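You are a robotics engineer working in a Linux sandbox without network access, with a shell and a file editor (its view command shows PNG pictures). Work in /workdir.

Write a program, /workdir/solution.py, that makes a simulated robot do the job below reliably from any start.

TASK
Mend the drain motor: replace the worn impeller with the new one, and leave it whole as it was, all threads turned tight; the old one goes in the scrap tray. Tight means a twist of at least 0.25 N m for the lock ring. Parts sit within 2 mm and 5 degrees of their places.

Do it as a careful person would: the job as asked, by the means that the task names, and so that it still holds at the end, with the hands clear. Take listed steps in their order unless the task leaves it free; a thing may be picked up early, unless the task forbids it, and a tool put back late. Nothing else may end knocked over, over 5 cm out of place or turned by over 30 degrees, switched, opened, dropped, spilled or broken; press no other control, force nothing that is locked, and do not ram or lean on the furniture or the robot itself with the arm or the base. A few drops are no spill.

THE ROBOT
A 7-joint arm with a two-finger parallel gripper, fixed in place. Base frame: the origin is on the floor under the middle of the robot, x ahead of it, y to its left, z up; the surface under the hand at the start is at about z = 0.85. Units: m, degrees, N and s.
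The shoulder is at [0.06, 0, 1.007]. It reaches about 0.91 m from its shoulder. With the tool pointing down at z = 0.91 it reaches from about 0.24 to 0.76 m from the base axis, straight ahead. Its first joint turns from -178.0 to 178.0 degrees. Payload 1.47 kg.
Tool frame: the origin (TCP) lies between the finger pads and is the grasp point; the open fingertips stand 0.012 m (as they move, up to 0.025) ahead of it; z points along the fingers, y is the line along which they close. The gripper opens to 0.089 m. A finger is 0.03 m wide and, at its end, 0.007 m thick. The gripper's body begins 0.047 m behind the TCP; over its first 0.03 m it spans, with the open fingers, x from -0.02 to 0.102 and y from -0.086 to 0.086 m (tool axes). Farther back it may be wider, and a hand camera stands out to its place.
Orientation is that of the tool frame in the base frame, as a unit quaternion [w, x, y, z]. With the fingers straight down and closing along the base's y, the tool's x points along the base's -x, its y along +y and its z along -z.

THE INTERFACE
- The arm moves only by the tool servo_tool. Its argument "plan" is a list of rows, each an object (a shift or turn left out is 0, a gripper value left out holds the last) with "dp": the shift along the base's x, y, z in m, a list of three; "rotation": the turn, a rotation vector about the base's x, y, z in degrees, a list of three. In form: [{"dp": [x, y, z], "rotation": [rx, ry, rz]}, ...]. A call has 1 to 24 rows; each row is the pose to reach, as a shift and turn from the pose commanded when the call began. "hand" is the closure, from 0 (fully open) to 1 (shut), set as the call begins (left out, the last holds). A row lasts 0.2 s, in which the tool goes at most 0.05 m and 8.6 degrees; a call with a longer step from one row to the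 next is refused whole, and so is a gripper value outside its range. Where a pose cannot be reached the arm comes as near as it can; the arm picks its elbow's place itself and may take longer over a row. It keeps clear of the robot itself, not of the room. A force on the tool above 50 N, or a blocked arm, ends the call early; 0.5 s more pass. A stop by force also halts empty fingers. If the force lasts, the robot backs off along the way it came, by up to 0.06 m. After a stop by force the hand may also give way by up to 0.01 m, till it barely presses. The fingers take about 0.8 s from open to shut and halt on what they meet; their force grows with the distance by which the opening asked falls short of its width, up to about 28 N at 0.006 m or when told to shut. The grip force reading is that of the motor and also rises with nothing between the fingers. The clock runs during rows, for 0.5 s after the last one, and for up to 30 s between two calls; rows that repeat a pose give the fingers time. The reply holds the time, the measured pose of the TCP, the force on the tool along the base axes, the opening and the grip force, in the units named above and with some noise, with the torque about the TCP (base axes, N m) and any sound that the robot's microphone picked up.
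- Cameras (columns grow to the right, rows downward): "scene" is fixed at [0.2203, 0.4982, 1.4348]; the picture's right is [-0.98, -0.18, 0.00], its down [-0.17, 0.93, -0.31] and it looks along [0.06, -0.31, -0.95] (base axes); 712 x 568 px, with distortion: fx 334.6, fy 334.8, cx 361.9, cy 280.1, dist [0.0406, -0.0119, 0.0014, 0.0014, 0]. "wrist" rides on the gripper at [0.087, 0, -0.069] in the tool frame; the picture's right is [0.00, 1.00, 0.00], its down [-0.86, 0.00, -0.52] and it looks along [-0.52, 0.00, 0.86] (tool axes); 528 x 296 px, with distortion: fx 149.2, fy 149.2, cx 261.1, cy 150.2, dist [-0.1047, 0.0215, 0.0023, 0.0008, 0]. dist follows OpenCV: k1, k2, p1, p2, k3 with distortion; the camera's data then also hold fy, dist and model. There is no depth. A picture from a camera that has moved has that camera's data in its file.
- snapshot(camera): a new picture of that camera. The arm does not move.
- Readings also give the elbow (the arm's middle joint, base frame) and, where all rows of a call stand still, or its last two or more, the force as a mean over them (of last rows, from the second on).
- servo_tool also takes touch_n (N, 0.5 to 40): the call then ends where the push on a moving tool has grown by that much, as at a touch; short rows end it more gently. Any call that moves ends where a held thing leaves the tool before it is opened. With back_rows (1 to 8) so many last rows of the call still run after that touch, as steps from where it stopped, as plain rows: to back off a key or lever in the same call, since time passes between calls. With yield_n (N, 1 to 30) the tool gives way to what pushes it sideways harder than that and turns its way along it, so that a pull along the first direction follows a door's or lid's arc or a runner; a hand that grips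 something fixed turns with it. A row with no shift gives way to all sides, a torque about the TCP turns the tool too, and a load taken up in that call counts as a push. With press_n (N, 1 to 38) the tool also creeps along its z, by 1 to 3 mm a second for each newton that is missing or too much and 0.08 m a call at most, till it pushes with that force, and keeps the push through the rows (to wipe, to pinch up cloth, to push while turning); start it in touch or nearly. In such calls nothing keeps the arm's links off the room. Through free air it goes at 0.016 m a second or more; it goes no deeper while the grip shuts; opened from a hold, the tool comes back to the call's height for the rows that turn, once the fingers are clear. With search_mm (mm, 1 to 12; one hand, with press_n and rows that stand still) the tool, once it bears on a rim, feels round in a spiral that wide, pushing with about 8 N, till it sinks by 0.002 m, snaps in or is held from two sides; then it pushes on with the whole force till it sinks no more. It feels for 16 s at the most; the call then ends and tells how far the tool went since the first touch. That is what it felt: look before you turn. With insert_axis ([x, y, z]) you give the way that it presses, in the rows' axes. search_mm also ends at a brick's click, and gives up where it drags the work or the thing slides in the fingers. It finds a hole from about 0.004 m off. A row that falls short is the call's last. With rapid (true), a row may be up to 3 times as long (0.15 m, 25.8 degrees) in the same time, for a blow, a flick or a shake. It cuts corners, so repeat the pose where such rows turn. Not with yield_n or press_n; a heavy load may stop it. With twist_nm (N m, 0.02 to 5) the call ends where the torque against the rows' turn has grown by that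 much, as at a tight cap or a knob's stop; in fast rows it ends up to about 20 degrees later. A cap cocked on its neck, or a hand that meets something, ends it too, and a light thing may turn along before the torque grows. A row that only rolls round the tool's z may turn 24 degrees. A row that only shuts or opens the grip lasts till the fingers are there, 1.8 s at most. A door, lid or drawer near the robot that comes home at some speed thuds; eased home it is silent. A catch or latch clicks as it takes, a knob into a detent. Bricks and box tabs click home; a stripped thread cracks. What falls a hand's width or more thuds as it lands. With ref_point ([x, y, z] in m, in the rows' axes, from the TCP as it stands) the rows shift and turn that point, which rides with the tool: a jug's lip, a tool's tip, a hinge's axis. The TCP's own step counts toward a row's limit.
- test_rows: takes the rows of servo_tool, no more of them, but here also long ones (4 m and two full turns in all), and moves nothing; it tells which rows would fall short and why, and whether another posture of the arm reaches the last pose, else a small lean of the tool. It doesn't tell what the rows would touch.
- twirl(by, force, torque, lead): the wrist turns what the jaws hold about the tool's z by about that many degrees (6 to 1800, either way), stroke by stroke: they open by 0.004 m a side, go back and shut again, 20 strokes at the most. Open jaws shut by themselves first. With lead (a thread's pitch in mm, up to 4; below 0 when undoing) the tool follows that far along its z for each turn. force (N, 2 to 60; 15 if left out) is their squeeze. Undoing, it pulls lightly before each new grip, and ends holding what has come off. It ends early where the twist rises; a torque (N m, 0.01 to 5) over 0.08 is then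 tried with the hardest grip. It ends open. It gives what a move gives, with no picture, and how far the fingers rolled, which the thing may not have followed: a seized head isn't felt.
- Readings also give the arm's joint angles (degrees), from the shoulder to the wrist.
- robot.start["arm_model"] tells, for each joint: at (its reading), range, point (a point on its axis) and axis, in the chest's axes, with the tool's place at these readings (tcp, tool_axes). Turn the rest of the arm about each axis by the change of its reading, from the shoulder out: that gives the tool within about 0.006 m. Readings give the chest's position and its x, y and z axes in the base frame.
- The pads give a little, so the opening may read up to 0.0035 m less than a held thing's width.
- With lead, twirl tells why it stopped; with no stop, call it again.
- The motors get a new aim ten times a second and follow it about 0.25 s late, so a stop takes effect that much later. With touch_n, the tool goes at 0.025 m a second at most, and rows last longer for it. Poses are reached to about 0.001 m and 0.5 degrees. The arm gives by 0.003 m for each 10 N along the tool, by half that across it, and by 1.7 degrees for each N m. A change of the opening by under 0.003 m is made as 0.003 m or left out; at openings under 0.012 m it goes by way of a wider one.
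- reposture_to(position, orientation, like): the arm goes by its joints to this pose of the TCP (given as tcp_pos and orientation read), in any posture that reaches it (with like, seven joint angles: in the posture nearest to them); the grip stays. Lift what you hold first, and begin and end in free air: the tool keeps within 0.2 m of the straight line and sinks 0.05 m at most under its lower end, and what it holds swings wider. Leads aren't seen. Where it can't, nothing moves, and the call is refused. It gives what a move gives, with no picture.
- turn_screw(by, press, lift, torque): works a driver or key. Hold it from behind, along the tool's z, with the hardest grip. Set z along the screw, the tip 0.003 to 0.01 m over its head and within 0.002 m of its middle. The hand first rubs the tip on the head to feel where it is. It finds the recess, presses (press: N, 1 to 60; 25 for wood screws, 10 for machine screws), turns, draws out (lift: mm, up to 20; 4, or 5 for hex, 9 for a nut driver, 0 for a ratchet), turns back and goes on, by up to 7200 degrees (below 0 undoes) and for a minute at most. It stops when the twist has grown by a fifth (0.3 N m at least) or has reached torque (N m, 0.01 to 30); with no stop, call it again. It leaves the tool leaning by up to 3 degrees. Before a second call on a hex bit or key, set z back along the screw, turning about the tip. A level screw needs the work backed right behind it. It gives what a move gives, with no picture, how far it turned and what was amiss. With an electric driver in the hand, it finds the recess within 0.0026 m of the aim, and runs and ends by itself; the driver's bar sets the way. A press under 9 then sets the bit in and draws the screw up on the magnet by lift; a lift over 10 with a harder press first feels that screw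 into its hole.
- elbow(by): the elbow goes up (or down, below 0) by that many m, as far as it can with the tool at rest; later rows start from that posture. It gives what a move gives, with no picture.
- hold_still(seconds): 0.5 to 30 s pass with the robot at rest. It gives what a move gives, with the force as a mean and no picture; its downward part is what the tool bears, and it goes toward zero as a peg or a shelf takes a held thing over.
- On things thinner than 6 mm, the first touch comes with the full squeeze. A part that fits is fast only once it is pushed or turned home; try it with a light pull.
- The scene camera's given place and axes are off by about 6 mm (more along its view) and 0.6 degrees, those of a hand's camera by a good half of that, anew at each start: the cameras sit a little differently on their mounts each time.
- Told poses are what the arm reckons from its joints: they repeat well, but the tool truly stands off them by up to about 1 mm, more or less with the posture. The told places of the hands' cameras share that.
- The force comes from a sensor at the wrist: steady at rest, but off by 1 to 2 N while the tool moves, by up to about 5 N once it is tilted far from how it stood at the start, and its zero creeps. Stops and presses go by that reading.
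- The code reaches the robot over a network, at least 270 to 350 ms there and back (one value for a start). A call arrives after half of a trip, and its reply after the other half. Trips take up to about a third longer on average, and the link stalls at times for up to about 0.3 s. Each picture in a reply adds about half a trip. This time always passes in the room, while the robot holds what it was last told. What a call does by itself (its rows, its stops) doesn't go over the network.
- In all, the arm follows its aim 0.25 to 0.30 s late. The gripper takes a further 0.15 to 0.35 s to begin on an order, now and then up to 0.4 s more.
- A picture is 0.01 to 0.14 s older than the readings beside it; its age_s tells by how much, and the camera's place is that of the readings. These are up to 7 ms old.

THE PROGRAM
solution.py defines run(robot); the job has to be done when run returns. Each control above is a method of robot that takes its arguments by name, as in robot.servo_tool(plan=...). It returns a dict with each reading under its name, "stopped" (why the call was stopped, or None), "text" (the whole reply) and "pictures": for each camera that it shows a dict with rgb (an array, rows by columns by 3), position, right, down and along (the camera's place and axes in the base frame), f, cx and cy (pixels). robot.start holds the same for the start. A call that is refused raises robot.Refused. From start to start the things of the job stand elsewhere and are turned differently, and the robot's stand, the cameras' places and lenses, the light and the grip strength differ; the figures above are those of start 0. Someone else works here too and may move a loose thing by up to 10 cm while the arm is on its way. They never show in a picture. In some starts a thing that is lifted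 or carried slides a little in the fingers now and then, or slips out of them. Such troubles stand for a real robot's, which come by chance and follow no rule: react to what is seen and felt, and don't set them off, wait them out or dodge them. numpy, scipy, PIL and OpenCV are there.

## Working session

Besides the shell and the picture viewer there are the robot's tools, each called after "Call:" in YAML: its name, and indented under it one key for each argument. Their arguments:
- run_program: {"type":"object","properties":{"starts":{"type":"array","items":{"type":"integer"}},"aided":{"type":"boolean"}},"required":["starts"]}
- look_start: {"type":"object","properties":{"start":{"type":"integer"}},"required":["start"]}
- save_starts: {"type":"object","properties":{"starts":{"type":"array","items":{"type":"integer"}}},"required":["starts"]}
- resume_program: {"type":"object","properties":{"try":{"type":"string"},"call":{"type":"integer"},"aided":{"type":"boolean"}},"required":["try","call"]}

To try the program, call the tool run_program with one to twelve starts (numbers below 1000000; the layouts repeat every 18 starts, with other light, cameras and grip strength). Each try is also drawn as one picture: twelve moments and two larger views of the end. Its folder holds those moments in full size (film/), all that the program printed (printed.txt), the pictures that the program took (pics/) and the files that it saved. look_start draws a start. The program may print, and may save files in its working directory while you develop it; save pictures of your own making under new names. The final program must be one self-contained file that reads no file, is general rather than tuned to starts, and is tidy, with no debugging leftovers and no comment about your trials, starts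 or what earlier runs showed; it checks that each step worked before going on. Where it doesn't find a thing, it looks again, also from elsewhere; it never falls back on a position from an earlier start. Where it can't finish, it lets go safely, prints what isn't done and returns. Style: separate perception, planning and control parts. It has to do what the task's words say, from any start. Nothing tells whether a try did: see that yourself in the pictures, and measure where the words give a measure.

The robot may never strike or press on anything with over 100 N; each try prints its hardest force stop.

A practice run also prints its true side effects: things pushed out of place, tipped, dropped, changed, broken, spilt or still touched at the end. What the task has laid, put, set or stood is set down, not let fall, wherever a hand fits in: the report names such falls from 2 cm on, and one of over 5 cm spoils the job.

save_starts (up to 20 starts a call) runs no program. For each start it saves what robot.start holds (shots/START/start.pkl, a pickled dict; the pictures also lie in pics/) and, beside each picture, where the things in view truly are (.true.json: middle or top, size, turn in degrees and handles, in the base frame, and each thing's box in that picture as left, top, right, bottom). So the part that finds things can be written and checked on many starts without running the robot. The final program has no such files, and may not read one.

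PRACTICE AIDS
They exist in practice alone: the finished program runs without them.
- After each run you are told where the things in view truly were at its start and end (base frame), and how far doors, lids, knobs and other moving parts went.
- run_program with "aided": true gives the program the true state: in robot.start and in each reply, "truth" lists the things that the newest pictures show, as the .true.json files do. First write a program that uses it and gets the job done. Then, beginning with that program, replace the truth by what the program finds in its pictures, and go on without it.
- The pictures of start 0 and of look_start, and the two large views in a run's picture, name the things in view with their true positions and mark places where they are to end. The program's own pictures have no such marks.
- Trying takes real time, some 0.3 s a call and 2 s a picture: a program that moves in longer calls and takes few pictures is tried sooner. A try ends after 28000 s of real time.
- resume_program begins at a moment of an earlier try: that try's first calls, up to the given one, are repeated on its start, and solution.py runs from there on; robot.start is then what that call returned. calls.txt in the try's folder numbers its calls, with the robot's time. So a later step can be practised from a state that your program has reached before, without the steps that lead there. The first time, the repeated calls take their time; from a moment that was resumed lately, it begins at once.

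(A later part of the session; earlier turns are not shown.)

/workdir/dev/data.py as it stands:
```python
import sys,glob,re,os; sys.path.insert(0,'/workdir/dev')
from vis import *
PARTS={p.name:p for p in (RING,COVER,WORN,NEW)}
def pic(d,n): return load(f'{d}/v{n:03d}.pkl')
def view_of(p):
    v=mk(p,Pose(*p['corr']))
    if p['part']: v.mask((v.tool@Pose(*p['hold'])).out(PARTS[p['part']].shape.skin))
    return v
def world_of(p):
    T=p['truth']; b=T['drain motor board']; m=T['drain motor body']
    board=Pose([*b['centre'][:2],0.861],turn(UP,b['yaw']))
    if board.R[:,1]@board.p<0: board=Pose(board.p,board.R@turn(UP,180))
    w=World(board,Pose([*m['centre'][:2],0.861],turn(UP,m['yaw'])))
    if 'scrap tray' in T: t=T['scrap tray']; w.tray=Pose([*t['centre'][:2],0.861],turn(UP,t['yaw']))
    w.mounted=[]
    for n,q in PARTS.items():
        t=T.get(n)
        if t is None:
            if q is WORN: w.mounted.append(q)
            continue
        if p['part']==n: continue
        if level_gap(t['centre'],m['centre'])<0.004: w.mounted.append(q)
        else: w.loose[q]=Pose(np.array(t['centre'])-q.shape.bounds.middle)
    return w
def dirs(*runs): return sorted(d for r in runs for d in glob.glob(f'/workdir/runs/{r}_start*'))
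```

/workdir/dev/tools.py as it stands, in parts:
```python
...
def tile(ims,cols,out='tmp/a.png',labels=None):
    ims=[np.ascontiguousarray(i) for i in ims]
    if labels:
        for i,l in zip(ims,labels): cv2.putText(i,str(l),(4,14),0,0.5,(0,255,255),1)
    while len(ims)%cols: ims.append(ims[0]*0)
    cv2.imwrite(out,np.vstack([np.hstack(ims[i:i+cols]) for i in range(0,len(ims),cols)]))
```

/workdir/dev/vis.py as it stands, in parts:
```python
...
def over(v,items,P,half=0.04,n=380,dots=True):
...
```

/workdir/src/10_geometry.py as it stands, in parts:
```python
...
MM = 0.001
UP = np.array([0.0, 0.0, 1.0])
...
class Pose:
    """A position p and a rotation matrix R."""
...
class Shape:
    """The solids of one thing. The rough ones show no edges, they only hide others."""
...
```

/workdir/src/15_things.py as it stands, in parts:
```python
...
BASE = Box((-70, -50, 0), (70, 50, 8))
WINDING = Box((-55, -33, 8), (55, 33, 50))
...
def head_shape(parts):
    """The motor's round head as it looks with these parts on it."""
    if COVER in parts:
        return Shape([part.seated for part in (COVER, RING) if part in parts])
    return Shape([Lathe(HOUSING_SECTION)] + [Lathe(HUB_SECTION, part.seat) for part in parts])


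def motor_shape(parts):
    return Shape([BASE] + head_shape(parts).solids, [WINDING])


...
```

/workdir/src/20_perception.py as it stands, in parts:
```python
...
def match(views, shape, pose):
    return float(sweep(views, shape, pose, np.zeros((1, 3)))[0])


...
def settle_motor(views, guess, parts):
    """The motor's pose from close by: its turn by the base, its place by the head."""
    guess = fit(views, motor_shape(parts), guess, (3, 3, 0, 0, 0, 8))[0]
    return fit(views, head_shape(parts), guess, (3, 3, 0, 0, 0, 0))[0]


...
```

View /workdir/tmp/a.png

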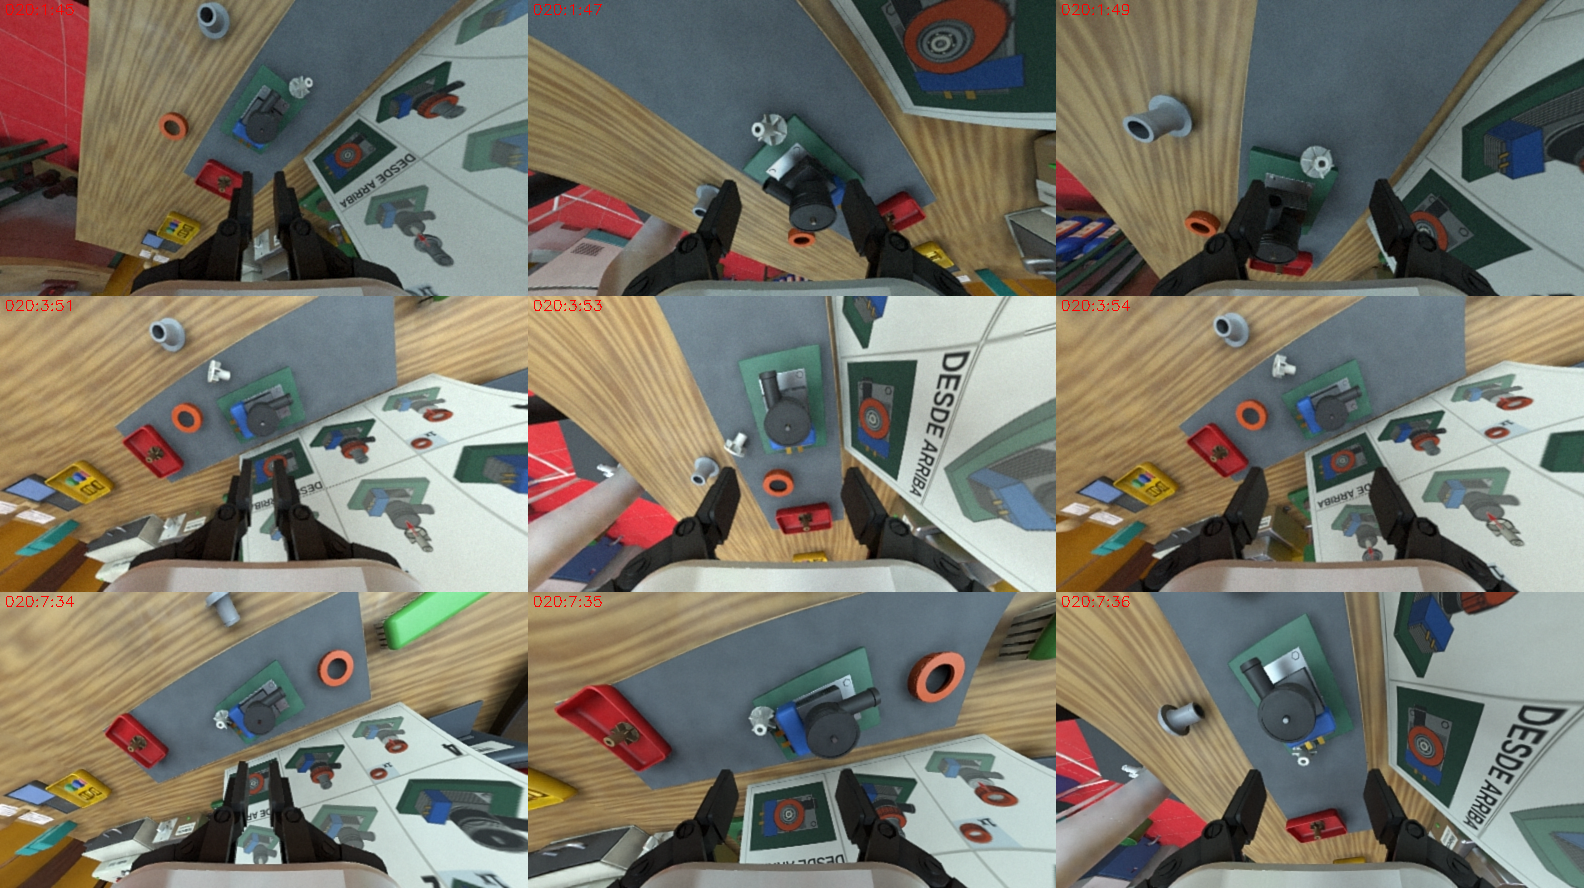

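```bash
cd /workdir; cat > tmp/t8.py <<'EOF'
import sys; sys.path.insert(0,'/workdir/dev')
from data import *
d='/workdir/runs/020_start1'; ims=[];lab=[]
for n in (55,56,57,58,59,60):
    p=pic(d,n); v=view_of(p); w=world_of(p); w.motor=Pose(w.motor.p+[-0.0004,0.0005,0],w.motor.R)
    s=settle_motor([v],w.motor,[])
    print(n,(s.p-w.motor.p)/MM,round(match([v],motor_shape([]),s),2),round(match([v],head_shape([]),s),2),round(match([v],Shape([BASE],[WINDING]),s),2))
    ims.append(over(v,[(motor_shape([]),s)],w.motor.p+0.05*UP,0.09,400))
tile(ims,3)
for d in dirs('018','019'):
    L=open(d+'/log.txt').read()
    m=re.findall(r"v(\d+)\] take \['new impeller'\]",L)
    if m and 'mended' in L:
        n=int(m[-1])+1; p=pic(d,n); v=view_of(p); w=world_of(p)
        s=settle_motor([v],w.motor,[])
        print(d[-11:],n,(s.p-w.motor.p)/MM,round(match([v],motor_shape([]),s),2),round(match([v],head_shape([]),s),2),round(match([v],Shape([BASE],[WINDING]),s),2))
EOF
python3 tmp/t8.py
```

```text
55 [0.1  0.93 0.  ] 0.55 0.61 0.5
56 [0.07 0.53 0.  ] 0.53 0.59 0.47
57 [-0.12  0.92  0.  ] 0.54 0.65 0.45
58 [-0.12  0.57  0.  ] 0.44 0.51 0.38
59 [0.25 0.35 0.  ] 0.54 0.61 0.46
60 [-0.02  0.75  0.  ] 0.5 0.59 0.42
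018_start10 37 [-0.21  0.2   0.  ] 0.62 0.69 0.53
018_start11 37 [0.46 0.07 0.  ] 0.61 0.63 0.59
018_start15 45 [0.15 0.12 0.  ] 0.66 0.65 0.67
018_start16 37 [ 0.24 -0.55  0.  ] 0.61 0.67 0.56
018_start17 45 [-0.54 -0.25  0.  ] 0.61 0.69 0.55
019_start12 38 [0.35 0.31 0.  ] 0.54 0.53 0.56
019_start13 37 [-0.09 -0.59  0.  ] 0.65 0.67 0.63
019_start14 35 [-0.38 -0.1   0.  ] 0.61 0.59 0.62
019_start20 41 [0.25 0.2  0.  ] 0.56 0.59 0.53
019_start21 35 [1.12 0.19 0.  ] 0.57 0.65 0.49
019_start23 42 [0.1  0.13 0.  ] 0.62 0.62 0.61
```

View /workdir/tmp/a.png

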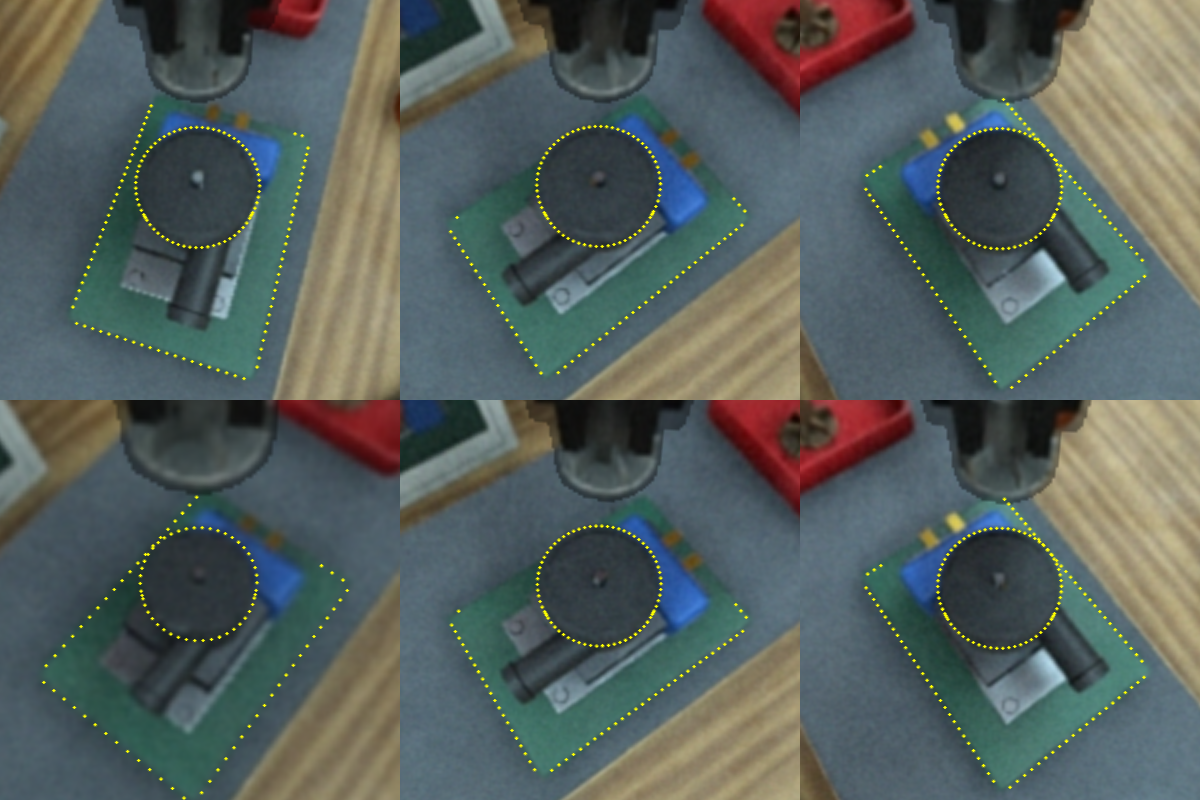

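```bash
cd /workdir && cat dev/build.sh && dev/build.sh final && wc -l solution.py src/*.py && cat src/00*.py src/10_geometry.py src/15_things.py
```

```text
#!/bin/bash
# build.sh [dev]  -> solution.py
cd /workdir
cat src/*.py > dev/sol.py
if [ "$1" = dev ]; then cat dev/sol.py dev/hook.py ${2:+dev/$2.py} > solution.py; elif [ "$1" = final ]; then cp dev/sol.py solution.py; fi
  1628 solution.py
   245 src/10_geometry.py
    93 src/15_things.py
   394 src/20_perception.py
   313 src/30_planning.py
   124 src/40_control.py
   459 src/50_job.py
  3256 total
"""Replaces the worn impeller of a drain motor.

The file has five parts: geometry (poses and the shapes of things), perception (finding
those shapes in pictures), planning (where the hand fits), control (moving and feeling)
and the job itself. Lengths are in metres and angles in degrees unless a name says otherwise.
"""
import itertools

import cv2
import numpy as np
from scipy.optimize import least_squares
from scipy.spatial.transform import Rotation

# ======================================================================================
# Geometry
# ======================================================================================

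MM = 0.001
UP = np.array([0.0, 0.0, 1.0])


def unit(v):
    v = np.asarray(v, float)
    return v / np.maximum(np.linalg.norm(v, axis=-1, keepdims=True), 1e-12)


def heading(degrees):
    """The level unit vector that points that way."""
    return np.array([np.cos(np.radians(degrees)), np.sin(np.radians(degrees)), 0.0])


def bearing(v):
    return float(np.degrees(np.arctan2(v[1], v[0])))


def wrap(degrees, period=360.0):
    return (degrees + period / 2) % period - period / 2


def turn(axis, degrees):
    return Rotation.from_rotvec(unit(axis) * degrees, degrees=True).as_matrix()


def angle_between(a, b):
    return float(np.degrees(np.arccos(np.clip(unit(a) @ unit(b), -1, 1))))


def swing(a, b):
    """The least rotation that takes direction a to direction b."""
    axis = np.cross(a, b)
    if np.linalg.norm(axis) < 1e-9:
        axis = np.cross(a, [1.0, 0.1, 0.0])
    return turn(axis, angle_between(a, b))


def level_gap(a, b):
    return float(np.hypot(a[0] - b[0], a[1] - b[1]))


def at_height(point, z):
    return np.array([point[0], point[1], z])


class Pose:
    """A position p and a rotation matrix R."""

    def __init__(self, p, R=None):
        self.p = np.array(p, float)
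        self.R = np.eye(3) if R is None else np.array(R, float)

    def __matmul__(self, other):
        return Pose(self.out(other.p), self.R @ other.R)

    def inverse(self):
        return Pose(-self.p @ self.R, self.R.T)

    def out(self, points):
        return np.asarray(points) @ self.R.T + self.p

    def into(self, points):
        return (np.asarray(points) - self.p) @ self.R

    def shifted(self, by):
        return Pose(self.p + by, self.R)

    def spun(self, degrees):
        return Pose(self.p, self.R @ turn(UP, degrees))

    def stood_at(self, z):
        return Pose(at_height(self.p, z), swing(self.axis, UP) @ self.R)

    def halfway_to(self, other):
        spin = Rotation.from_matrix(other.R @ self.R.T).as_rotvec()
        return Pose((self.p + other.p) / 2, Rotation.from_rotvec(spin / 2).as_matrix() @ self.R)

    def angle_to(self, other):
        return float(np.degrees(Rotation.from_matrix(other.R @ self.R.T).magnitude()))

    @property
    def axis(self):
        return self.R[:, 2]

    @property
    def tilt(self):
        return angle_between(self.axis, UP)


class Lathe:
    """A turned solid about z. Its section is a counter-clockwise list of (r, z) in mm;
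    a third entry marks a corner that shows as an edge even where it is no outline."""

    def __init__(self, section, lift=0.0):
        self.section = np.array([corner[:2] for corner in section], float) * MM + [0, lift]
        self.marked = np.array([len(corner) > 2 for corner in section])
        low, high = self.section[:, 1].min(), self.section[:, 1].max()
        self.middle = np.array([0, 0, (low + high) / 2])
        self.radius = np.hypot(self.section[:, 0].max(), (high - low) / 2)
        self.cell, self.low = 0.1 * MM, low - MM
        cells = np.round((self.section - [0, self.low]) / self.cell).astype(np.int32)
        self.filled = np.zeros((cells[:, 1].max() + 10, cells[:, 0].max() + 10), np.uint8)
        cv2.fillPoly(self.filled, [cells], 1)
        self.filled = cv2.erode(self.filled, np.ones((5, 5), np.uint8)) > 0

    def contains(self, points):
        col = (np.hypot(points[..., 0], points[..., 1]) / self.cell).astype(int)
        row = ((points[..., 2] - self.low) / self.cell).astype(int)
        rows, cols = self.filled.shape
        return self.filled[np.clip(row, 0, rows - 1), np.minimum(col, cols - 1)]

    def distance(self, points):
        offset = np.stack([np.hypot(points[..., 0], points[..., 1]), points[..., 2]], axis=-1)
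        offset = offset[..., None, :] - self.section
        side = np.roll(self.section, -1, axis=0) - self.section
        share = np.clip((offset * side).sum(axis=-1) / (side * side).sum(axis=-1), 0, 1)
        gap = np.linalg.norm(offset - share[..., None] * side, axis=-1).min(axis=-1)
        return np.where(self.contains(points), -gap, gap)

    def skin(self, spacing):
        """Points round each corner of the section."""
        a = np.linspace(0, 2 * np.pi, int(2 * np.pi * self.section[:, 0].max() / spacing) + 1)
        return np.vstack([np.c_[r * np.cos(a), r * np.sin(a), z + 0 * a] for r, z in self.section])

    def edges(self, eye, spacing):
        """Points and tangents of the lines that an eye would see as edges, if unhidden."""
        side = np.roll(self.section, -1, axis=0) - self.section
        normal = unit(np.c_[side[:, 1], -side[:, 0]])
        eye_r, eye_angle = np.hypot(eye[0], eye[1]), np.arctan2(eye[1], eye[0])
        points, tangents = [], []
        for k, (r, z) in enumerate(self.section):
            if r == 0:
                continue
            count = max(12, int(2 * np.pi * r / spacing))
            a = (np.arange(count) + 0.5) * 2 * np.pi / count
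            faces = [n[0] * (eye_r * np.cos(a) - r) + n[1] * (eye[2] - z) > 0
                     for n in (normal[k - 1], normal[k])]
            convex = side[k - 1, 0] * side[k, 1] > side[k - 1, 1] * side[k, 0]
            shown = faces[0] | faces[1] if self.marked[k] else (faces[0] ^ faces[1]) & convex
            a = eye_angle + a[shown]
            points.append(np.c_[r * np.cos(a), r * np.sin(a), np.full(len(a), z)])
            tangents.append(np.c_[-np.sin(a), np.cos(a), 0 * a])
            if normal[k, 0] < 0.2:
                continue
            graze = (r - normal[k, 1] * (eye[2] - z) / normal[k, 0]) / max(eye_r, 1e-6)
            count = int(np.linalg.norm(side[k]) / spacing)
            if abs(graze) < 1 and count:
                rz = self.section[k] + np.outer((np.arange(count) + 0.5) / count, side[k])
                for a in (eye_angle - np.arccos(graze), eye_angle + np.arccos(graze)):
                    spread = np.array([[np.cos(a), np.sin(a), 0], [0, 0, 1]])
                    points.append(rz @ spread)
                    tangents.append(np.tile(unit(side[k] @ spread), (count, 1)))
        return np.vstack(points), np.vstack(tangents)


class Box:
    """A block between two corners, given in mm."""

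    def __init__(self, low, high):
        self.low, self.high = np.minimum(low, high) * MM, np.maximum(low, high) * MM
        self.middle, self.half = (self.low + self.high) / 2, (self.high - self.low) / 2
        self.radius = np.linalg.norm(self.half)

    def contains(self, points):
        return (np.abs(points - self.middle) < self.half - 0.2 * MM).all(axis=-1)

    def edges(self, eye, spacing):
        points, tangents = [np.zeros((0, 3))], [np.zeros((0, 3))]
        for k in range(3):
            i, j = (k + 1) % 3, (k + 2) % 3
            count = int(self.half[k] / spacing)
            for si, sj in ((1, 1), (1, -1), (-1, 1), (-1, -1)):
                if ((si * (eye[i] - self.middle[i]) > self.half[i])
                        != (sj * (eye[j] - self.middle[j]) > self.half[j])):
                    line = np.zeros((count, 3))
                    line[:, i], line[:, j], line[:, k] = si, sj, np.linspace(-0.9, 0.9, count)
                    points.append(self.middle + line * self.half)
                    tangents.append(np.tile(np.eye(3)[k], (count, 1)))
        return np.vstack(points), np.vstack(tangents)

    def distance(self, points):
        beyond = np.abs(points - self.middle) - self.half
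        return np.linalg.norm(np.maximum(beyond, 0), axis=-1) + np.minimum(beyond.max(axis=-1), 0)

    def skin(self, spacing):
        """Points all over its faces."""
        lines = [np.linspace(-1, 1, int(np.ceil(2 * h / spacing)) + 1) for h in self.half]
        grid = np.stack(np.meshgrid(*lines), axis=-1).reshape(-1, 3)
        return self.middle + grid[np.abs(grid).max(axis=1) == 1] * self.half


def hidden_by(solid, points, eye):
    """Which points the solid hides from the eye; all are in the solid's frame."""
    way = unit(eye - points)
    nearest = ((solid.middle - points) * way).sum(axis=1)
    slack = solid.radius ** 2 - ((solid.middle - points) ** 2).sum(axis=1) + nearest ** 2
    chord = np.sqrt(np.maximum(slack, 0))
    crossing = (slack > 0) & (nearest + chord > MM)
    start, end = np.maximum(nearest - chord, 0.5 * MM)[crossing], (nearest + chord)[crossing]
    steps = start[:, None] + np.outer(end - start, np.linspace(0, 1, 60))
    hidden = np.zeros(len(points), bool)
    hidden[crossing] = solid.contains(
        points[crossing, None] + steps[..., None] * way[crossing, None]).any(axis=1)
    return hidden


class Shape:
    """The solids of one thing. The rough ones show no edges, they only hide others."""

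    def __init__(self, solids, rough=()):
        self.solids, self.rough = list(solids), list(rough)
        self.skin = np.vstack([solid.skin(8 * MM) for solid in self.solids + self.rough])
        self.bounds = Box(self.skin.min(axis=0) / MM, self.skin.max(axis=0) / MM)

    def edges(self, pose, eye, spacing):
        """Points and tangents, in its own frame, of the edges that the eye sees."""
        eye = pose.into(eye)
        points, tangents = map(np.vstack, zip(*(s.edges(eye, spacing) for s in self.solids)))
        for solid in self.solids + self.rough:
            shown = ~hidden_by(solid, points, eye)
            points, tangents = points[shown], tangents[shown]
        return points, tangents

    def resting(self, R, floor):
        """Its pose when turned by R, with its middle over a point of the floor that bears it."""
        middle = R @ self.bounds.middle
        return Pose(floor - at_height(middle, (self.skin @ R[2]).min()), R)


# The things of the job. Each has its origin in the middle of its foot.

RING_SECTION = [(24.4, 0), (28, 0.4), (28, 15.9, True), (16.8, 16.9, True), (17.6, 12), (24.4, 12)]
COVER_SECTION = [(17, 0), (19.5, 0), (19.5, 4.5), (23, 5), (23.65, 8.3), (16.5, 8.3), (12.3, 17.2),
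                 (12.55, 42.6), (8.7, 42.6, True), (8.3, 17)]
IMPELLER_SECTION = [(3, 0, True), (17.1, 0.3), (17.1, 2.1), (6.7, 2.1), (6.95, 30.1, True),
                    (3, 31, True)]
VANES_SECTION = [(7.5, 2), (16, 2), (16, 11), (7.5, 11)]
VANE_SWEEP = 2
HUB_SECTION = [(3, 14), (6.8, 14), (6.95, 30.1, True), (3, 31, True)]
HOUSING_SECTION = [(0, 66.3), (23.95, 66.3), (23.9, 73.8), (0, 73.8)]
BASE = Box((-70, -50, 0), (70, 50, 8))
WINDING = Box((-55, -33, 8), (55, 33, 50))
HEAD = Box((-24, -24, 50), (24, 24, 74))
BOARD = Box((-280, -95, -11), (280, 95, 0))
TRAY = Box((-40, -60, 0), (40, 60, 22))
TRAY_FLOOR = 4 * MM
TRAY_SOLIDS = [Box((-40, -60, 0), (40, 60, 4))] + [
    wall for side in (-1, 1) for wall in (Box((37 * side, -60, 0), (40 * side, 60, 22)),
                                          Box((-40, 57 * side, 0), (40, 60 * side, 22)))]
MOTOR_SOLIDS = [BASE, WINDING, Box((-62, -12, 8), (62, 12, 61)),
                Lathe([(0, 8), (24, 8), (24, 74.5), (3, 74.5), (3, 79.5), (0, 79.5)])]
THREAD_PITCH, THREAD_LENGTH = 3 * MM, 8 * MM
THREAD_TURN = 360 * THREAD_LENGTH / THREAD_PITCH


class Part:
    """A loose, round part. Its seat is its height on the motor, and it looks the same again
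    after a turn by period. The fingertips go to grip_heights on its axis for each of the
    GRIP_PITCHES. Besides standing, it may come to rest at any of the tilts."""

    def __init__(self, name, colour, section, seat, period, grip_width, grip_heights, tilts,
                 rough=()):
        self.name, self.colour, self.period, self.tilts = name, colour, period, tilts
        self.seat, self.grip_heights = seat * MM, np.array(grip_heights) * MM
        self.grip_width, self.opening = grip_width * MM, (grip_width + 16) * MM
        self.shape = Shape([Lathe(section)], [Lathe(extra) for extra in rough])
        self.seated = Lathe(section, self.seat)
        cloud = np.random.default_rng(0).uniform(-1, 1, (3000, 3)) * self.shape.bounds.half
        cloud += self.shape.bounds.middle
        self.body = cloud[self.shape.solids[0].contains(cloud)][:40]

    def attitudes(self):
        """The ways in which it may stand, lean or lie: for each tilt, a list of rotations."""
        return [[turn(heading(yaw), tilt) for yaw in range(0, 360 if tilt % 180 else 1, 20)]
                for tilt in (0, *self.tilts)]


GRIP_PITCHES = (0, 30, 60, 120, 180)
RING = Part("lock ring", "orange", RING_SECTION, seat=65.5, period=10, grip_width=54.5,
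            grip_heights=(2, 6, 8.5, 8.5, 15), tilts=(25, 90, 180))
COVER = Part("pump cover", "pale", COVER_SECTION, seat=70, period=360, grip_width=24.5,
             grip_heights=(21, 29, 35, 36, 36), tilts=(35, 108))
WORN, NEW = (Part(name, colour, IMPELLER_SECTION, seat=62, period=60, grip_width=13.5,
                  grip_heights=(16.5, 24, 29.5, 31, 31), tilts=(33, 109, 180),
                  rough=[VANES_SECTION])
             for name, colour in (("worn impeller", "brown"), ("new impeller", "white")))
PARTS = (WORN, NEW, COVER, RING)


def head_shape(parts):
    """The motor's round head as it looks with these parts on it."""
    if COVER in parts:
        return Shape([part.seated for part in (COVER, RING) if part in parts])
    return Shape([Lathe(HOUSING_SECTION)] + [Lathe(HUB_SECTION, part.seat) for part in parts])


def motor_shape(parts):
    return Shape([BASE] + head_shape(parts).solids, [WINDING])


def finger_reach(opening):
    """How far the fingertips stand ahead of the TCP."""
    return float(np.interp(opening / MM, [0, 13, 25, 40, 56, 70, 89],
                           [24.7, 25.4, 25.4, 24.4, 22.2, 19.0, 12.4])) * MM


def hand_boxes(opening):
    """The fingers, the gripper's body and the camera, in the tool frame."""
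    tip, inner = finger_reach(opening) / MM, opening / MM / 2
    boxes = [Box((-20, -50, -77), (30, 50, -47))]
    for side in (-1, 1):
        for half, outer, near, far in ((15, 7, tip - 45, tip), (12, 13, tip - 45, tip - 12),
                                       (17, 18, tip - 55, tip - 38), (17, 42, -77, tip - 55)):
            boxes.append(Box((-half, side * inner, near), (half, side * (inner + outer), far)))
    return boxes


CAMERA_PLACE, CAMERA_AXIS = np.array([0.087, 0, -0.069]), unit([-0.5172, 0, 0.8558])
CAMERA_BODY = Box((30, -25, -100), (102, 25, -55))
WRIST_BODY = Lathe([(45, -80), (48, -130), (52, -180), (52, -230), (52, -280), (0, -280)][::-1])cat: 'src/00*.py': No such file or directory
```

```bash
cd /workdir && cat src/20_perception.py
```

```text
# ======================================================================================
# Perception
# ======================================================================================

# Ranges of log(red/green), log(blue/green) and log brightness, with the bench's wood as measure.
COLOURS = {
    "wood": ((0.02, 0.32), (-0.58, -0.17), (-0.7, 0.4)),
    "grey": ((-0.24, 0.01), (-0.03, 0.18), (-0.75, -0.05)),
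    "green": ((-0.9, -0.27), (-0.25, 0.03), (-1.0, -0.05)),
    "orange": ((0.42, 1.2), (-1.0, -0.18), (-1.0, 0.6)),
    "red": ((0.95, 3.0), (-0.15, 0.5), (-1.0, 0.6)),
    "pale": ((-0.28, 0.05), (-0.1, 0.2), (-0.5, 0.7)),
    "white": ((-0.26, 0.06), (-0.16, 0.09), (-0.3, 0.8)),
    "brown": ((0.03, 0.45), (-0.62, -0.14), (-1.3, 0.0)),
}
WOOD_TINT = np.array([0.15, -0.34])


class View:
    """One picture, with the pose of the camera that took it."""

    def __init__(self, picture, camera):
        self.camera = camera
        self.focal = np.array([picture["f"], picture.get("fy", picture["f"])])
        self.centre = np.array([picture["cx"], picture["cy"]])
        self.dist = np.array(picture.get("dist", np.zeros(5)), float)
        self.rgb = cv2.GaussianBlur(picture["rgb"].astype(np.float32), (0, 0), 0.55)
        self.clear = np.ones(self.rgb.shape[:2], np.float32)
        self.tones = self._tones()
        self.grain, self.noise = self._grain()

    def _tones(self):
        log = np.log(cv2.GaussianBlur(self.rgb, (0, 0), 0.6) + 4)
        tones = np.dstack([log[..., 0] - log[..., 1], log[..., 2] - log[..., 1], log.max(axis=2)])
        wood = (np.abs(tones[..., :2] - WOOD_TINT) < 0.17).all(axis=2)
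        measure = np.median(tones[wood], axis=0) if wood.mean() > 0.02 else [*WOOD_TINT, 5.0]
        return (tones - measure + [*WOOD_TINT, 0]).astype(np.float32)

    def _grain(self):
        """The direction of the edge at each pixel, as the cosine and sine of twice its angle."""
        dx, dy = (cv2.Scharr(self.rgb, -1, *order) / 32 for order in ((1, 0), (0, 1)))
        xx, yy, xy = (dx * dx).sum(axis=2), (dy * dy).sum(axis=2), (dx * dy).sum(axis=2)
        noise = np.sqrt(np.percentile(xx + yy, 25))
        power = xx + yy + (2 * noise) ** 2 + (0.04 * self.rgb.mean()) ** 2
        return np.dstack([(xx - yy) / power, 2 * xy / power]).astype(np.float32), noise

    def project(self, points, camera=None):
        seen = (camera or self.camera).into(points)
        x, y = (np.clip(seen[..., k] / np.maximum(seen[..., 2], 1e-3), -4, 4) for k in (0, 1))
        k1, k2, p1, p2, k3 = self.dist
        r2 = x * x + y * y
        bend = 1 + r2 * (k1 + r2 * (k2 + r2 * k3))
        return np.stack([x * bend + 2 * p1 * x * y + p2 * (r2 + 2 * x * x),
                         y * bend + p1 * (r2 + 2 * y * y) + 2 * p2 * x * y],
                        axis=-1) * self.focal + self.centre

    @staticmethod
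    def sample(image, pixels, method=cv2.INTER_LINEAR):
        grid = np.clip(pixels, -9, 9999).astype(np.float32).reshape(-1, pixels.shape[-2], 2)
        return cv2.remap(image, grid, None, method).reshape(pixels.shape[:-1] + image.shape[2:])

    def mask(self, points):
        """Disregards what lies behind a body, given as points on it."""
        points = points[self.camera.into(points)[:, 2] > 5 * MM]
        if len(points) > 2:
            hull = cv2.convexHull(np.round(self.project(points)).astype(np.int32))
            cv2.fillConvexPoly(self.clear, hull, 0)
            cv2.polylines(self.clear, [hull], True, 0, 3)

    def shows(self, colour):
        """An image that is 1 where the picture has that colour."""
        low, high = np.array(COLOURS[colour], np.float32).T
        return np.clip(0.5 + np.minimum(self.tones - low, high - self.tones).min(axis=2) / 0.06, 0, 1)

    def outline(self, shape, pose, spacing=1.5):
        """A shape's visible edge points, so many pixels apart, and their normals in the picture."""
        distance = np.linalg.norm(pose.out(shape.bounds.middle) - self.camera.p)
        points, tangents = shape.edges(pose, self.camera.p, spacing * distance / self.focal[0])
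        along = unit(self.project(pose.out(points + 0.1 * MM * tangents))
                     - self.project(pose.out(points)))
        return points, np.c_[-along[:, 1], along[:, 0]]

    def agreement(self, points, normals):
        """For each point, how well the picture has an edge with that normal: -1 to 1."""
        pixels = self.project(points)
        doubled = np.c_[normals[:, 0] ** 2 - normals[:, 1] ** 2, 2 * normals.prod(axis=1)]
        clear = self.sample(self.clear, pixels)
        return (self.sample(self.grain, pixels) * doubled).sum(axis=-1) * clear, clear

    def nearest_edges(self, pixels, normals, reach):
        """Where the picture has an edge along each normal, and how much to trust it."""
        steps = np.arange(-reach - 1, reach + 1.01, 0.25)
        sideways = np.c_[normals[:, 1], -normals[:, 0]]
        lines = pixels[:, None] + steps[:, None] * normals[:, None]
        profile = sum(self.sample(self.rgb, lines + k * sideways[:, None], cv2.INTER_CUBIC)
                      for k in (-0.8, 0, 0.8)) / 3
        slope, steps = np.linalg.norm(profile[:, 4:] - profile[:, :-4], axis=2), steps[2:-2]
        before, here, after = slope[:, :-2], slope[:, 1:-1], slope[:, 2:]
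        merit = here * (here >= before) * (here >= after) * np.exp(-(steps[1:-1] / reach) ** 2)
        best = np.arange(len(pixels)), merit.argmax(axis=1)
        before, here, after = before[best], here[best], after[best]
        offset = steps[1:-1][best[1]] + 0.125 * (before - after) / np.minimum(
            before - 2 * here + after, -1e-6)
        trust = here ** 2 / (here ** 2 + (4 * self.noise + 4) ** 2) * (merit[best] > 0)
        trust *= self.sample(self.clear, lines).min(axis=1) > 0.99
        return pixels + np.clip(offset, -reach, reach)[:, None] * normals, trust


def sweep(views, shape, pose, shifts):
    """For each shift of a pose, how well the pictures bear out a shape there:
    about 0.7 where it is, and 0 on average elsewhere."""
    agreed, seen, whole = np.zeros(len(shifts)), np.zeros(len(shifts)), 1
    for view in views:
        points, normals = view.outline(shape, pose)
        if len(points):
            agreement, clear = view.agreement(pose.out(points) + shifts[:, None], normals)
            agreed, seen = agreed + agreement.sum(axis=1), seen + clear.sum(axis=1)
            whole += len(points)
    return agreed / np.maximum(seen, 0.5 * whole)


def match(views, shape, pose):
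    return float(sweep(views, shape, pose, np.zeros((1, 3)))[0])


def square(half, step):
    """A level grid of shifts, rows by columns."""
    line = np.arange(-round(half / step), round(half / step) + 1) * step
    return np.dstack([*np.meshgrid(line, line), np.zeros((len(line),) * 2)])


def slid(views, shape, pose, shifts):
    """The pose after the best of these shifts."""
    shifts = shifts.reshape(-1, 3)
    return pose.shifted(shifts[sweep(views, shape, pose, shifts).argmax()])


def nudged(pose, step):
    """A pose shifted by step[:3] (mm) and turned about its own axes by step[3:] (degrees)."""
    return Pose(pose.p + step[:3] * MM,
                pose.R @ Rotation.from_rotvec(step[3:], degrees=True).as_matrix())


def fit(views, shape, pose, slack, mount_slack=(0,) * 6, hints=()):
    """Lays a shape's edges on those of the pictures. The slacks tell how far the pose and the
    camera's mount may be off, as in nudged; hints tell where each picture alone has the shape.
    Gives the pose and the correction of the mount."""
    slack = np.array([*slack, *mount_slack], float)
    free = slack > 0

    def unpack(x):
        step = np.zeros(12)
        step[free] = x * slack[free]
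        return nudged(pose, step[:6]), nudged(Pose([0, 0, 0]), step[6:])

    def misfit(x, pairs, scale):
        place, mount = unpack(x)
        gaps = [((view.project(place.out(points), view.camera @ mount) - targets) * normals).sum(1)
                for view, points, normals, targets, _ in pairs]
        gaps, trust = np.concatenate(gaps), np.concatenate([pair[-1] for pair in pairs])
        return np.r_[np.sign(gaps) * np.sqrt(trust * np.log1p((gaps / scale) ** 2)), x]

    x = np.zeros(free.sum())
    for reach in (2.5, 2, 1.5, 1.2, 1.2):
        place, mount = unpack(x)
        pairs = []
        for view, guess in zip(views, hints or [place] * len(views)):
            points, normals = view.outline(shape, guess)
            if len(points):
                pixels = view.project(guess.out(points), view.camera @ mount)
                pairs.append((view, points, normals, *view.nearest_edges(pixels, normals, reach)))
        if pairs:
            x = least_squares(misfit, x, args=(pairs, 3.0 if hints else 0.5), method="lm",
                              max_nfev=8 * len(x)).x
        hints = ()
    return unpack(x)


def chart(views, colours, points):
    """How much of any of these colours the pictures show at points on a surface, 0 to 1."""
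    total = seen = 0.0
    for view in views:
        pixels = view.project(points)
        clear = view.sample(view.clear, pixels)
        shown = np.max([view.shows(colour) for colour in colours], axis=0)
        total, seen = total + clear * view.sample(shown, pixels), seen + clear
    return total / np.maximum(seen, 1)


def find_slab(views, slab, colours, ground, centre, half, allowed=None):
    """Finds a flat oblong of some colours on a ground of others, on the level of centre.
    Gives its pose and a score of up to 1."""
    cell = slab.half[:2].max() / 50
    points = centre + square(half + slab.radius, cell)
    layers = np.dstack([chart(views, names, points) for names in (colours, ground)])
    layers = (layers * (allowed(points)[..., None] if allowed else 1)).astype(np.float32)
    inner = 2 * np.round(slab.half[:2] / cell).astype(int) + 1
    middle, best = len(layers) // 2, (-np.inf, None)
    for yaw in range(0, 180, 2):
        spin = cv2.getRotationMatrix2D((middle, middle), yaw, 1)
        turned = cv2.warpAffine(layers, spin, layers.shape[:2])
        inside, with_rim = (cv2.boxFilter(turned, -1, size.tolist(), normalize=False,
                                          borderType=cv2.BORDER_CONSTANT)
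                            for size in (inner, inner + 24))
        score = (2 * inside[..., 0] - inside[..., 1] - with_rim[..., 0]) / inner.prod()
        _, top, _, (col, row) = cv2.minMaxLoc(score)
        if top > best[0]:
            R = turn(UP, yaw)
            best = top, Pose(centre + R @ [col - middle, row - middle, 0] * cell, R)
    return best[1], best[0]


def find_board(views, centre):
    """The board's top, with y toward its far edge, or None."""
    board, score = find_slab(views, BOARD, ["grey", "green"], ["wood"], centre, 0.5)
    if score > 0.3:
        return board.spun(0 if board.R[:, 1] @ board.p > 0 else 180)


def near_board(board, beyond=0.03):
    """A test for places on the board or on the bench round it, short of what stands behind it."""
    def allowed(points):
        x, y = np.moveaxis(board.into(points)[..., :2], -1, 0)
        return (np.abs(x) < BOARD.half[0] + 0.15) & (y < BOARD.half[1] + beyond) & (y > -0.38)
    return allowed


def find_tray(views, board):
    tray, score = find_slab(views, TRAY, ["red"], ["grey", "wood"], board.p + 14 * MM * UP,
                            0.38, near_board(board))
    if score > 0.7:
        return tray.stood_at(board.p[2])


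def find_motor(views, board, parts):
    """The motor by its green base, borne out by the edges of base and head, or None."""
    base, score = find_slab(views, BASE, ["green"], ["wood"], board.p + 6 * MM * UP,
                            0.35, near_board(board))
    shape = motor_shape(parts)
    poses = [slid(views, shape, base.stood_at(board.p[2]).spun(yaw), square(40 * MM, 2 * MM))
             for yaw in (0, 90, 25, -25, 65, -65)]
    motor = fit(views, shape, max(poses, key=lambda pose: match(views, shape, pose)),
                (5, 5, 0, 0, 0, 8))[0]
    if score > 0.08 and match(views, shape, motor) > 0.3:
        return motor


def settle_motor(views, guess, parts):
    """The motor's pose from close by: its turn by the base, its place by the head."""
    guess = fit(views, motor_shape(parts), guess, (3, 3, 0, 0, 0, 8))[0]
    return fit(views, head_shape(parts), guess, (3, 3, 0, 0, 0, 0))[0]


def motor_stands(view, motor, parts, tolerance):
    """Whether a view shows the motor where it is thought to be."""
    seen = settle_motor([view], motor, parts)
    return level_gap(seen.p, motor.p) < tolerance and match([view], motor_shape(parts), seen) > 0.4


def sits(views, part, seat):
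    """Whether the views show a part in its seat. Of an impeller only the hub shows there."""
    shape = Shape([Lathe(HUB_SECTION)]) if part in (WORN, NEW) else part.shape
    seen = fit(views, shape, seat, (2, 2, 3, 3, 3, 0))[0]
    off = np.linalg.norm(seen.out(shape.bounds.middle) - seat.out(shape.bounds.middle))
    return off < 1.8 * MM and seen.tilt < 6 and match(views, shape, seen) > 0.4


def colour_share(views, part, pose):
    """How much of the place where a part is thought to be has the part's colour."""
    return float(chart(views, [part.colour], pose.out(part.body)).mean())


def halo(view, part, pose):
    """Points that lie just round a part in the picture."""
    middle = pose.out(part.shape.bounds.middle)
    circle = np.array([heading(angle) for angle in range(0, 360, 20)])
    return middle + 1.15 * part.shape.bounds.radius * circle @ swing(UP, view.camera.p - middle).T


def candidates(view, part, centre, half, floor, turns):
    """Scores and poses in which one picture may show a part, the likeliest first. The function
    floor gives the height of what lies under a place, and NaN where the part is not sought."""
    tinted = cv2.GaussianBlur(view.shows(part.colour) * view.clear, (0, 0), 2.5)
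    untinted = cv2.GaussianBlur((1 - view.shows(part.colour)) * view.clear, (0, 0), 2.5)
    tile, found = 16 * MM, []
    for corner in (centre + square(half, 2 * tile)).reshape(-1, 3):
        step = np.linalg.norm(corner - view.camera.p) * 1.6 / view.focal[0]
        spots = corner + square(tile, step).reshape(-1, 3)
        spots[:, 2] = floor(spots)
        spots = spots[np.isfinite(spots[:, 2])]
        if len(spots):
            spots = spots[view.sample(tinted, view.project(spots + 12 * MM * UP)) > 0.15]
        for R in turns if len(spots) else ():
            pose, shifts = part.shape.resting(R, spots.mean(axis=0)), spots - spots.mean(axis=0)
            inside = view.sample(tinted, view.project(pose.out(part.body) + shifts[:, None]))
            around = view.sample(untinted, view.project(halo(view, part, pose) + shifts[:, None]))
            scores = (sweep([view], part.shape, pose, shifts) - 0.08 * (pose.tilt > 45)
                      + 0.4 * (inside.mean(axis=1) + around.mean(axis=1) - 1))
            found.append((scores.max(), pose.shifted(shifts[scores.argmax()])))
    return sorted(found, key=lambda entry: -entry[0])


def measure(views, part, pose):
    """Settles a part's pose from pictures taken from several sides. Gives it and its score."""
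    ray = unit(pose.p - views[0].camera.p)
    pose = slid(views, part.shape, pose, np.outer(np.arange(-25, 25.1, 1.5) * MM, ray))
    pose = fit(views, part.shape, pose, (5, 5, 5, 8, 8, 0))[0]
    return pose, match(views, part.shape, pose) * min(1, colour_share(views, part, pose) / 0.5)


def vane_angle(views, pose):
    """The turn about an upright impeller's axis that lays its x axis on one of the six vanes."""
    angles = np.radians(np.arange(0, 360, 2.0))
    spokes = np.outer(np.linspace(9, 15.5, 6), np.exp(1j * angles))
    points = np.dstack([spokes.real, spokes.imag, np.full(spokes.shape, 12.5)]) * MM
    ridge = np.zeros(len(angles))
    for view in views:
        bright = view.sample(view.rgb, view.project(pose.out(points))).sum(axis=2)
        bright -= (np.roll(bright, 6, axis=1) + np.roll(bright, -6, axis=1)) / 2
        behind = hidden_by(NEW.shape.solids[0], points.reshape(-1, 3), pose.into(view.camera.p))
        ridge += (bright * ~behind.reshape(bright.shape)).sum(axis=0)
    return float(np.degrees(np.angle(ridge @ np.exp(6j * angles))) / 6) - VANE_SWEEP


def find_part(views, part, guess, floor):
    """A part's pose from close pictures, at or near a guess and in any attitude, or None."""
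    pose, score = measure(views, part, slid(views, part.shape, guess, square(8 * MM, 1.5 * MM)))
    if score < 0.55 or level_gap(pose.p, guess.p) > 0.02:
        turns = sum(part.attitudes(), [])
        for k, view in enumerate(views):
            for _, option in candidates(view, part, guess.p, 0.04, floor, turns)[:4]:
                pose, score = max((pose, score), measure(views[k:] + views[:k], part, option),
                                  key=lambda entry: entry[1])
    if score < 0.45:
        return None
    ground = floor(pose.p[None])[0]
    if pose.tilt < 7 and abs(pose.p[2] - ground) < 2.5 * MM:
        pose = fit(views, part.shape, pose.stood_at(ground), (5, 5, 0, 0, 0, 0))[0]
        if part is NEW:
            pose = pose.spun(vane_angle(views, pose))
    return pose


def has_slid(view, part, hold):
    """Whether a view shows the held part higher or lower between the fingers than its hold."""
    slides = np.arange(-12, 12, 0.2) * MM
    scores = sweep([view], part.shape, view.tool @ hold, np.outer(slides, view.tool.axis))
    return scores.max() > 0.3 and abs(slides[scores.argmax()]) > 1.8 * MM


def scan(view, part, centre, half, floor, tried):
    """The likeliest pose of a part in a picture from afar, but for places tried, or None."""
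    turns = [R for group in part.attitudes() for R in group[::2]]
    for score, pose in candidates(view, part, centre, half, floor, turns):
        if score > 0.45 and all(level_gap(pose.p, place) > 0.03 for place in tried):
            return pose


def bare_spots(views, centre, colour):
    """Places round centre, on its level, that have nothing but one colour within 5 cm."""
    points = centre + square(0.3, 4 * MM)
    shown = chart(views, [colour], points).astype(np.float32)
    bare = cv2.blur(shown, (25, 25), borderType=cv2.BORDER_CONSTANT) > 0.985
    return points[::3, ::3][bare[::3, ::3]]


class WristCamera:
    """Turns the wrist camera's pictures into views. Its place is reckoned from the tool's,
    with the correction of its mount that the calibration finds."""

    def __init__(self):
        right = [0, 1, 0]
        self.nominal = Pose(CAMERA_PLACE, np.c_[right, np.cross(CAMERA_AXIS, right), CAMERA_AXIS])
        self.correction = Pose([0, 0, 0])

    def view(self, picture, tcp, opening):
        axes = np.c_[picture["right"], picture["down"], picture["along"]]
        tool = Pose(tcp, axes @ self.nominal.R.T)
        view = View(picture, tool @ self.nominal @ self.correction)
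        view.tool = tool
        for box in hand_boxes(opening):
            view.mask(tool.out(box.skin(10 * MM)))
        return view

    def calibrate(self, views, shape, pose):
        """Corrects the mount from views all round a shape at a known height. Gives its pose."""
        hints = [slid([view], shape, pose, square(18 * MM, 1.2 * MM)) for view in views]
        pose, step = fit(views, shape, pose, (10, 10, 0, 0, 0, 0), (3, 3, 3, 0.5, 0.5, 0.5), hints)
        self.correction = self.correction @ step
        for view in views:
            view.camera = view.camera @ step
        return pose
```

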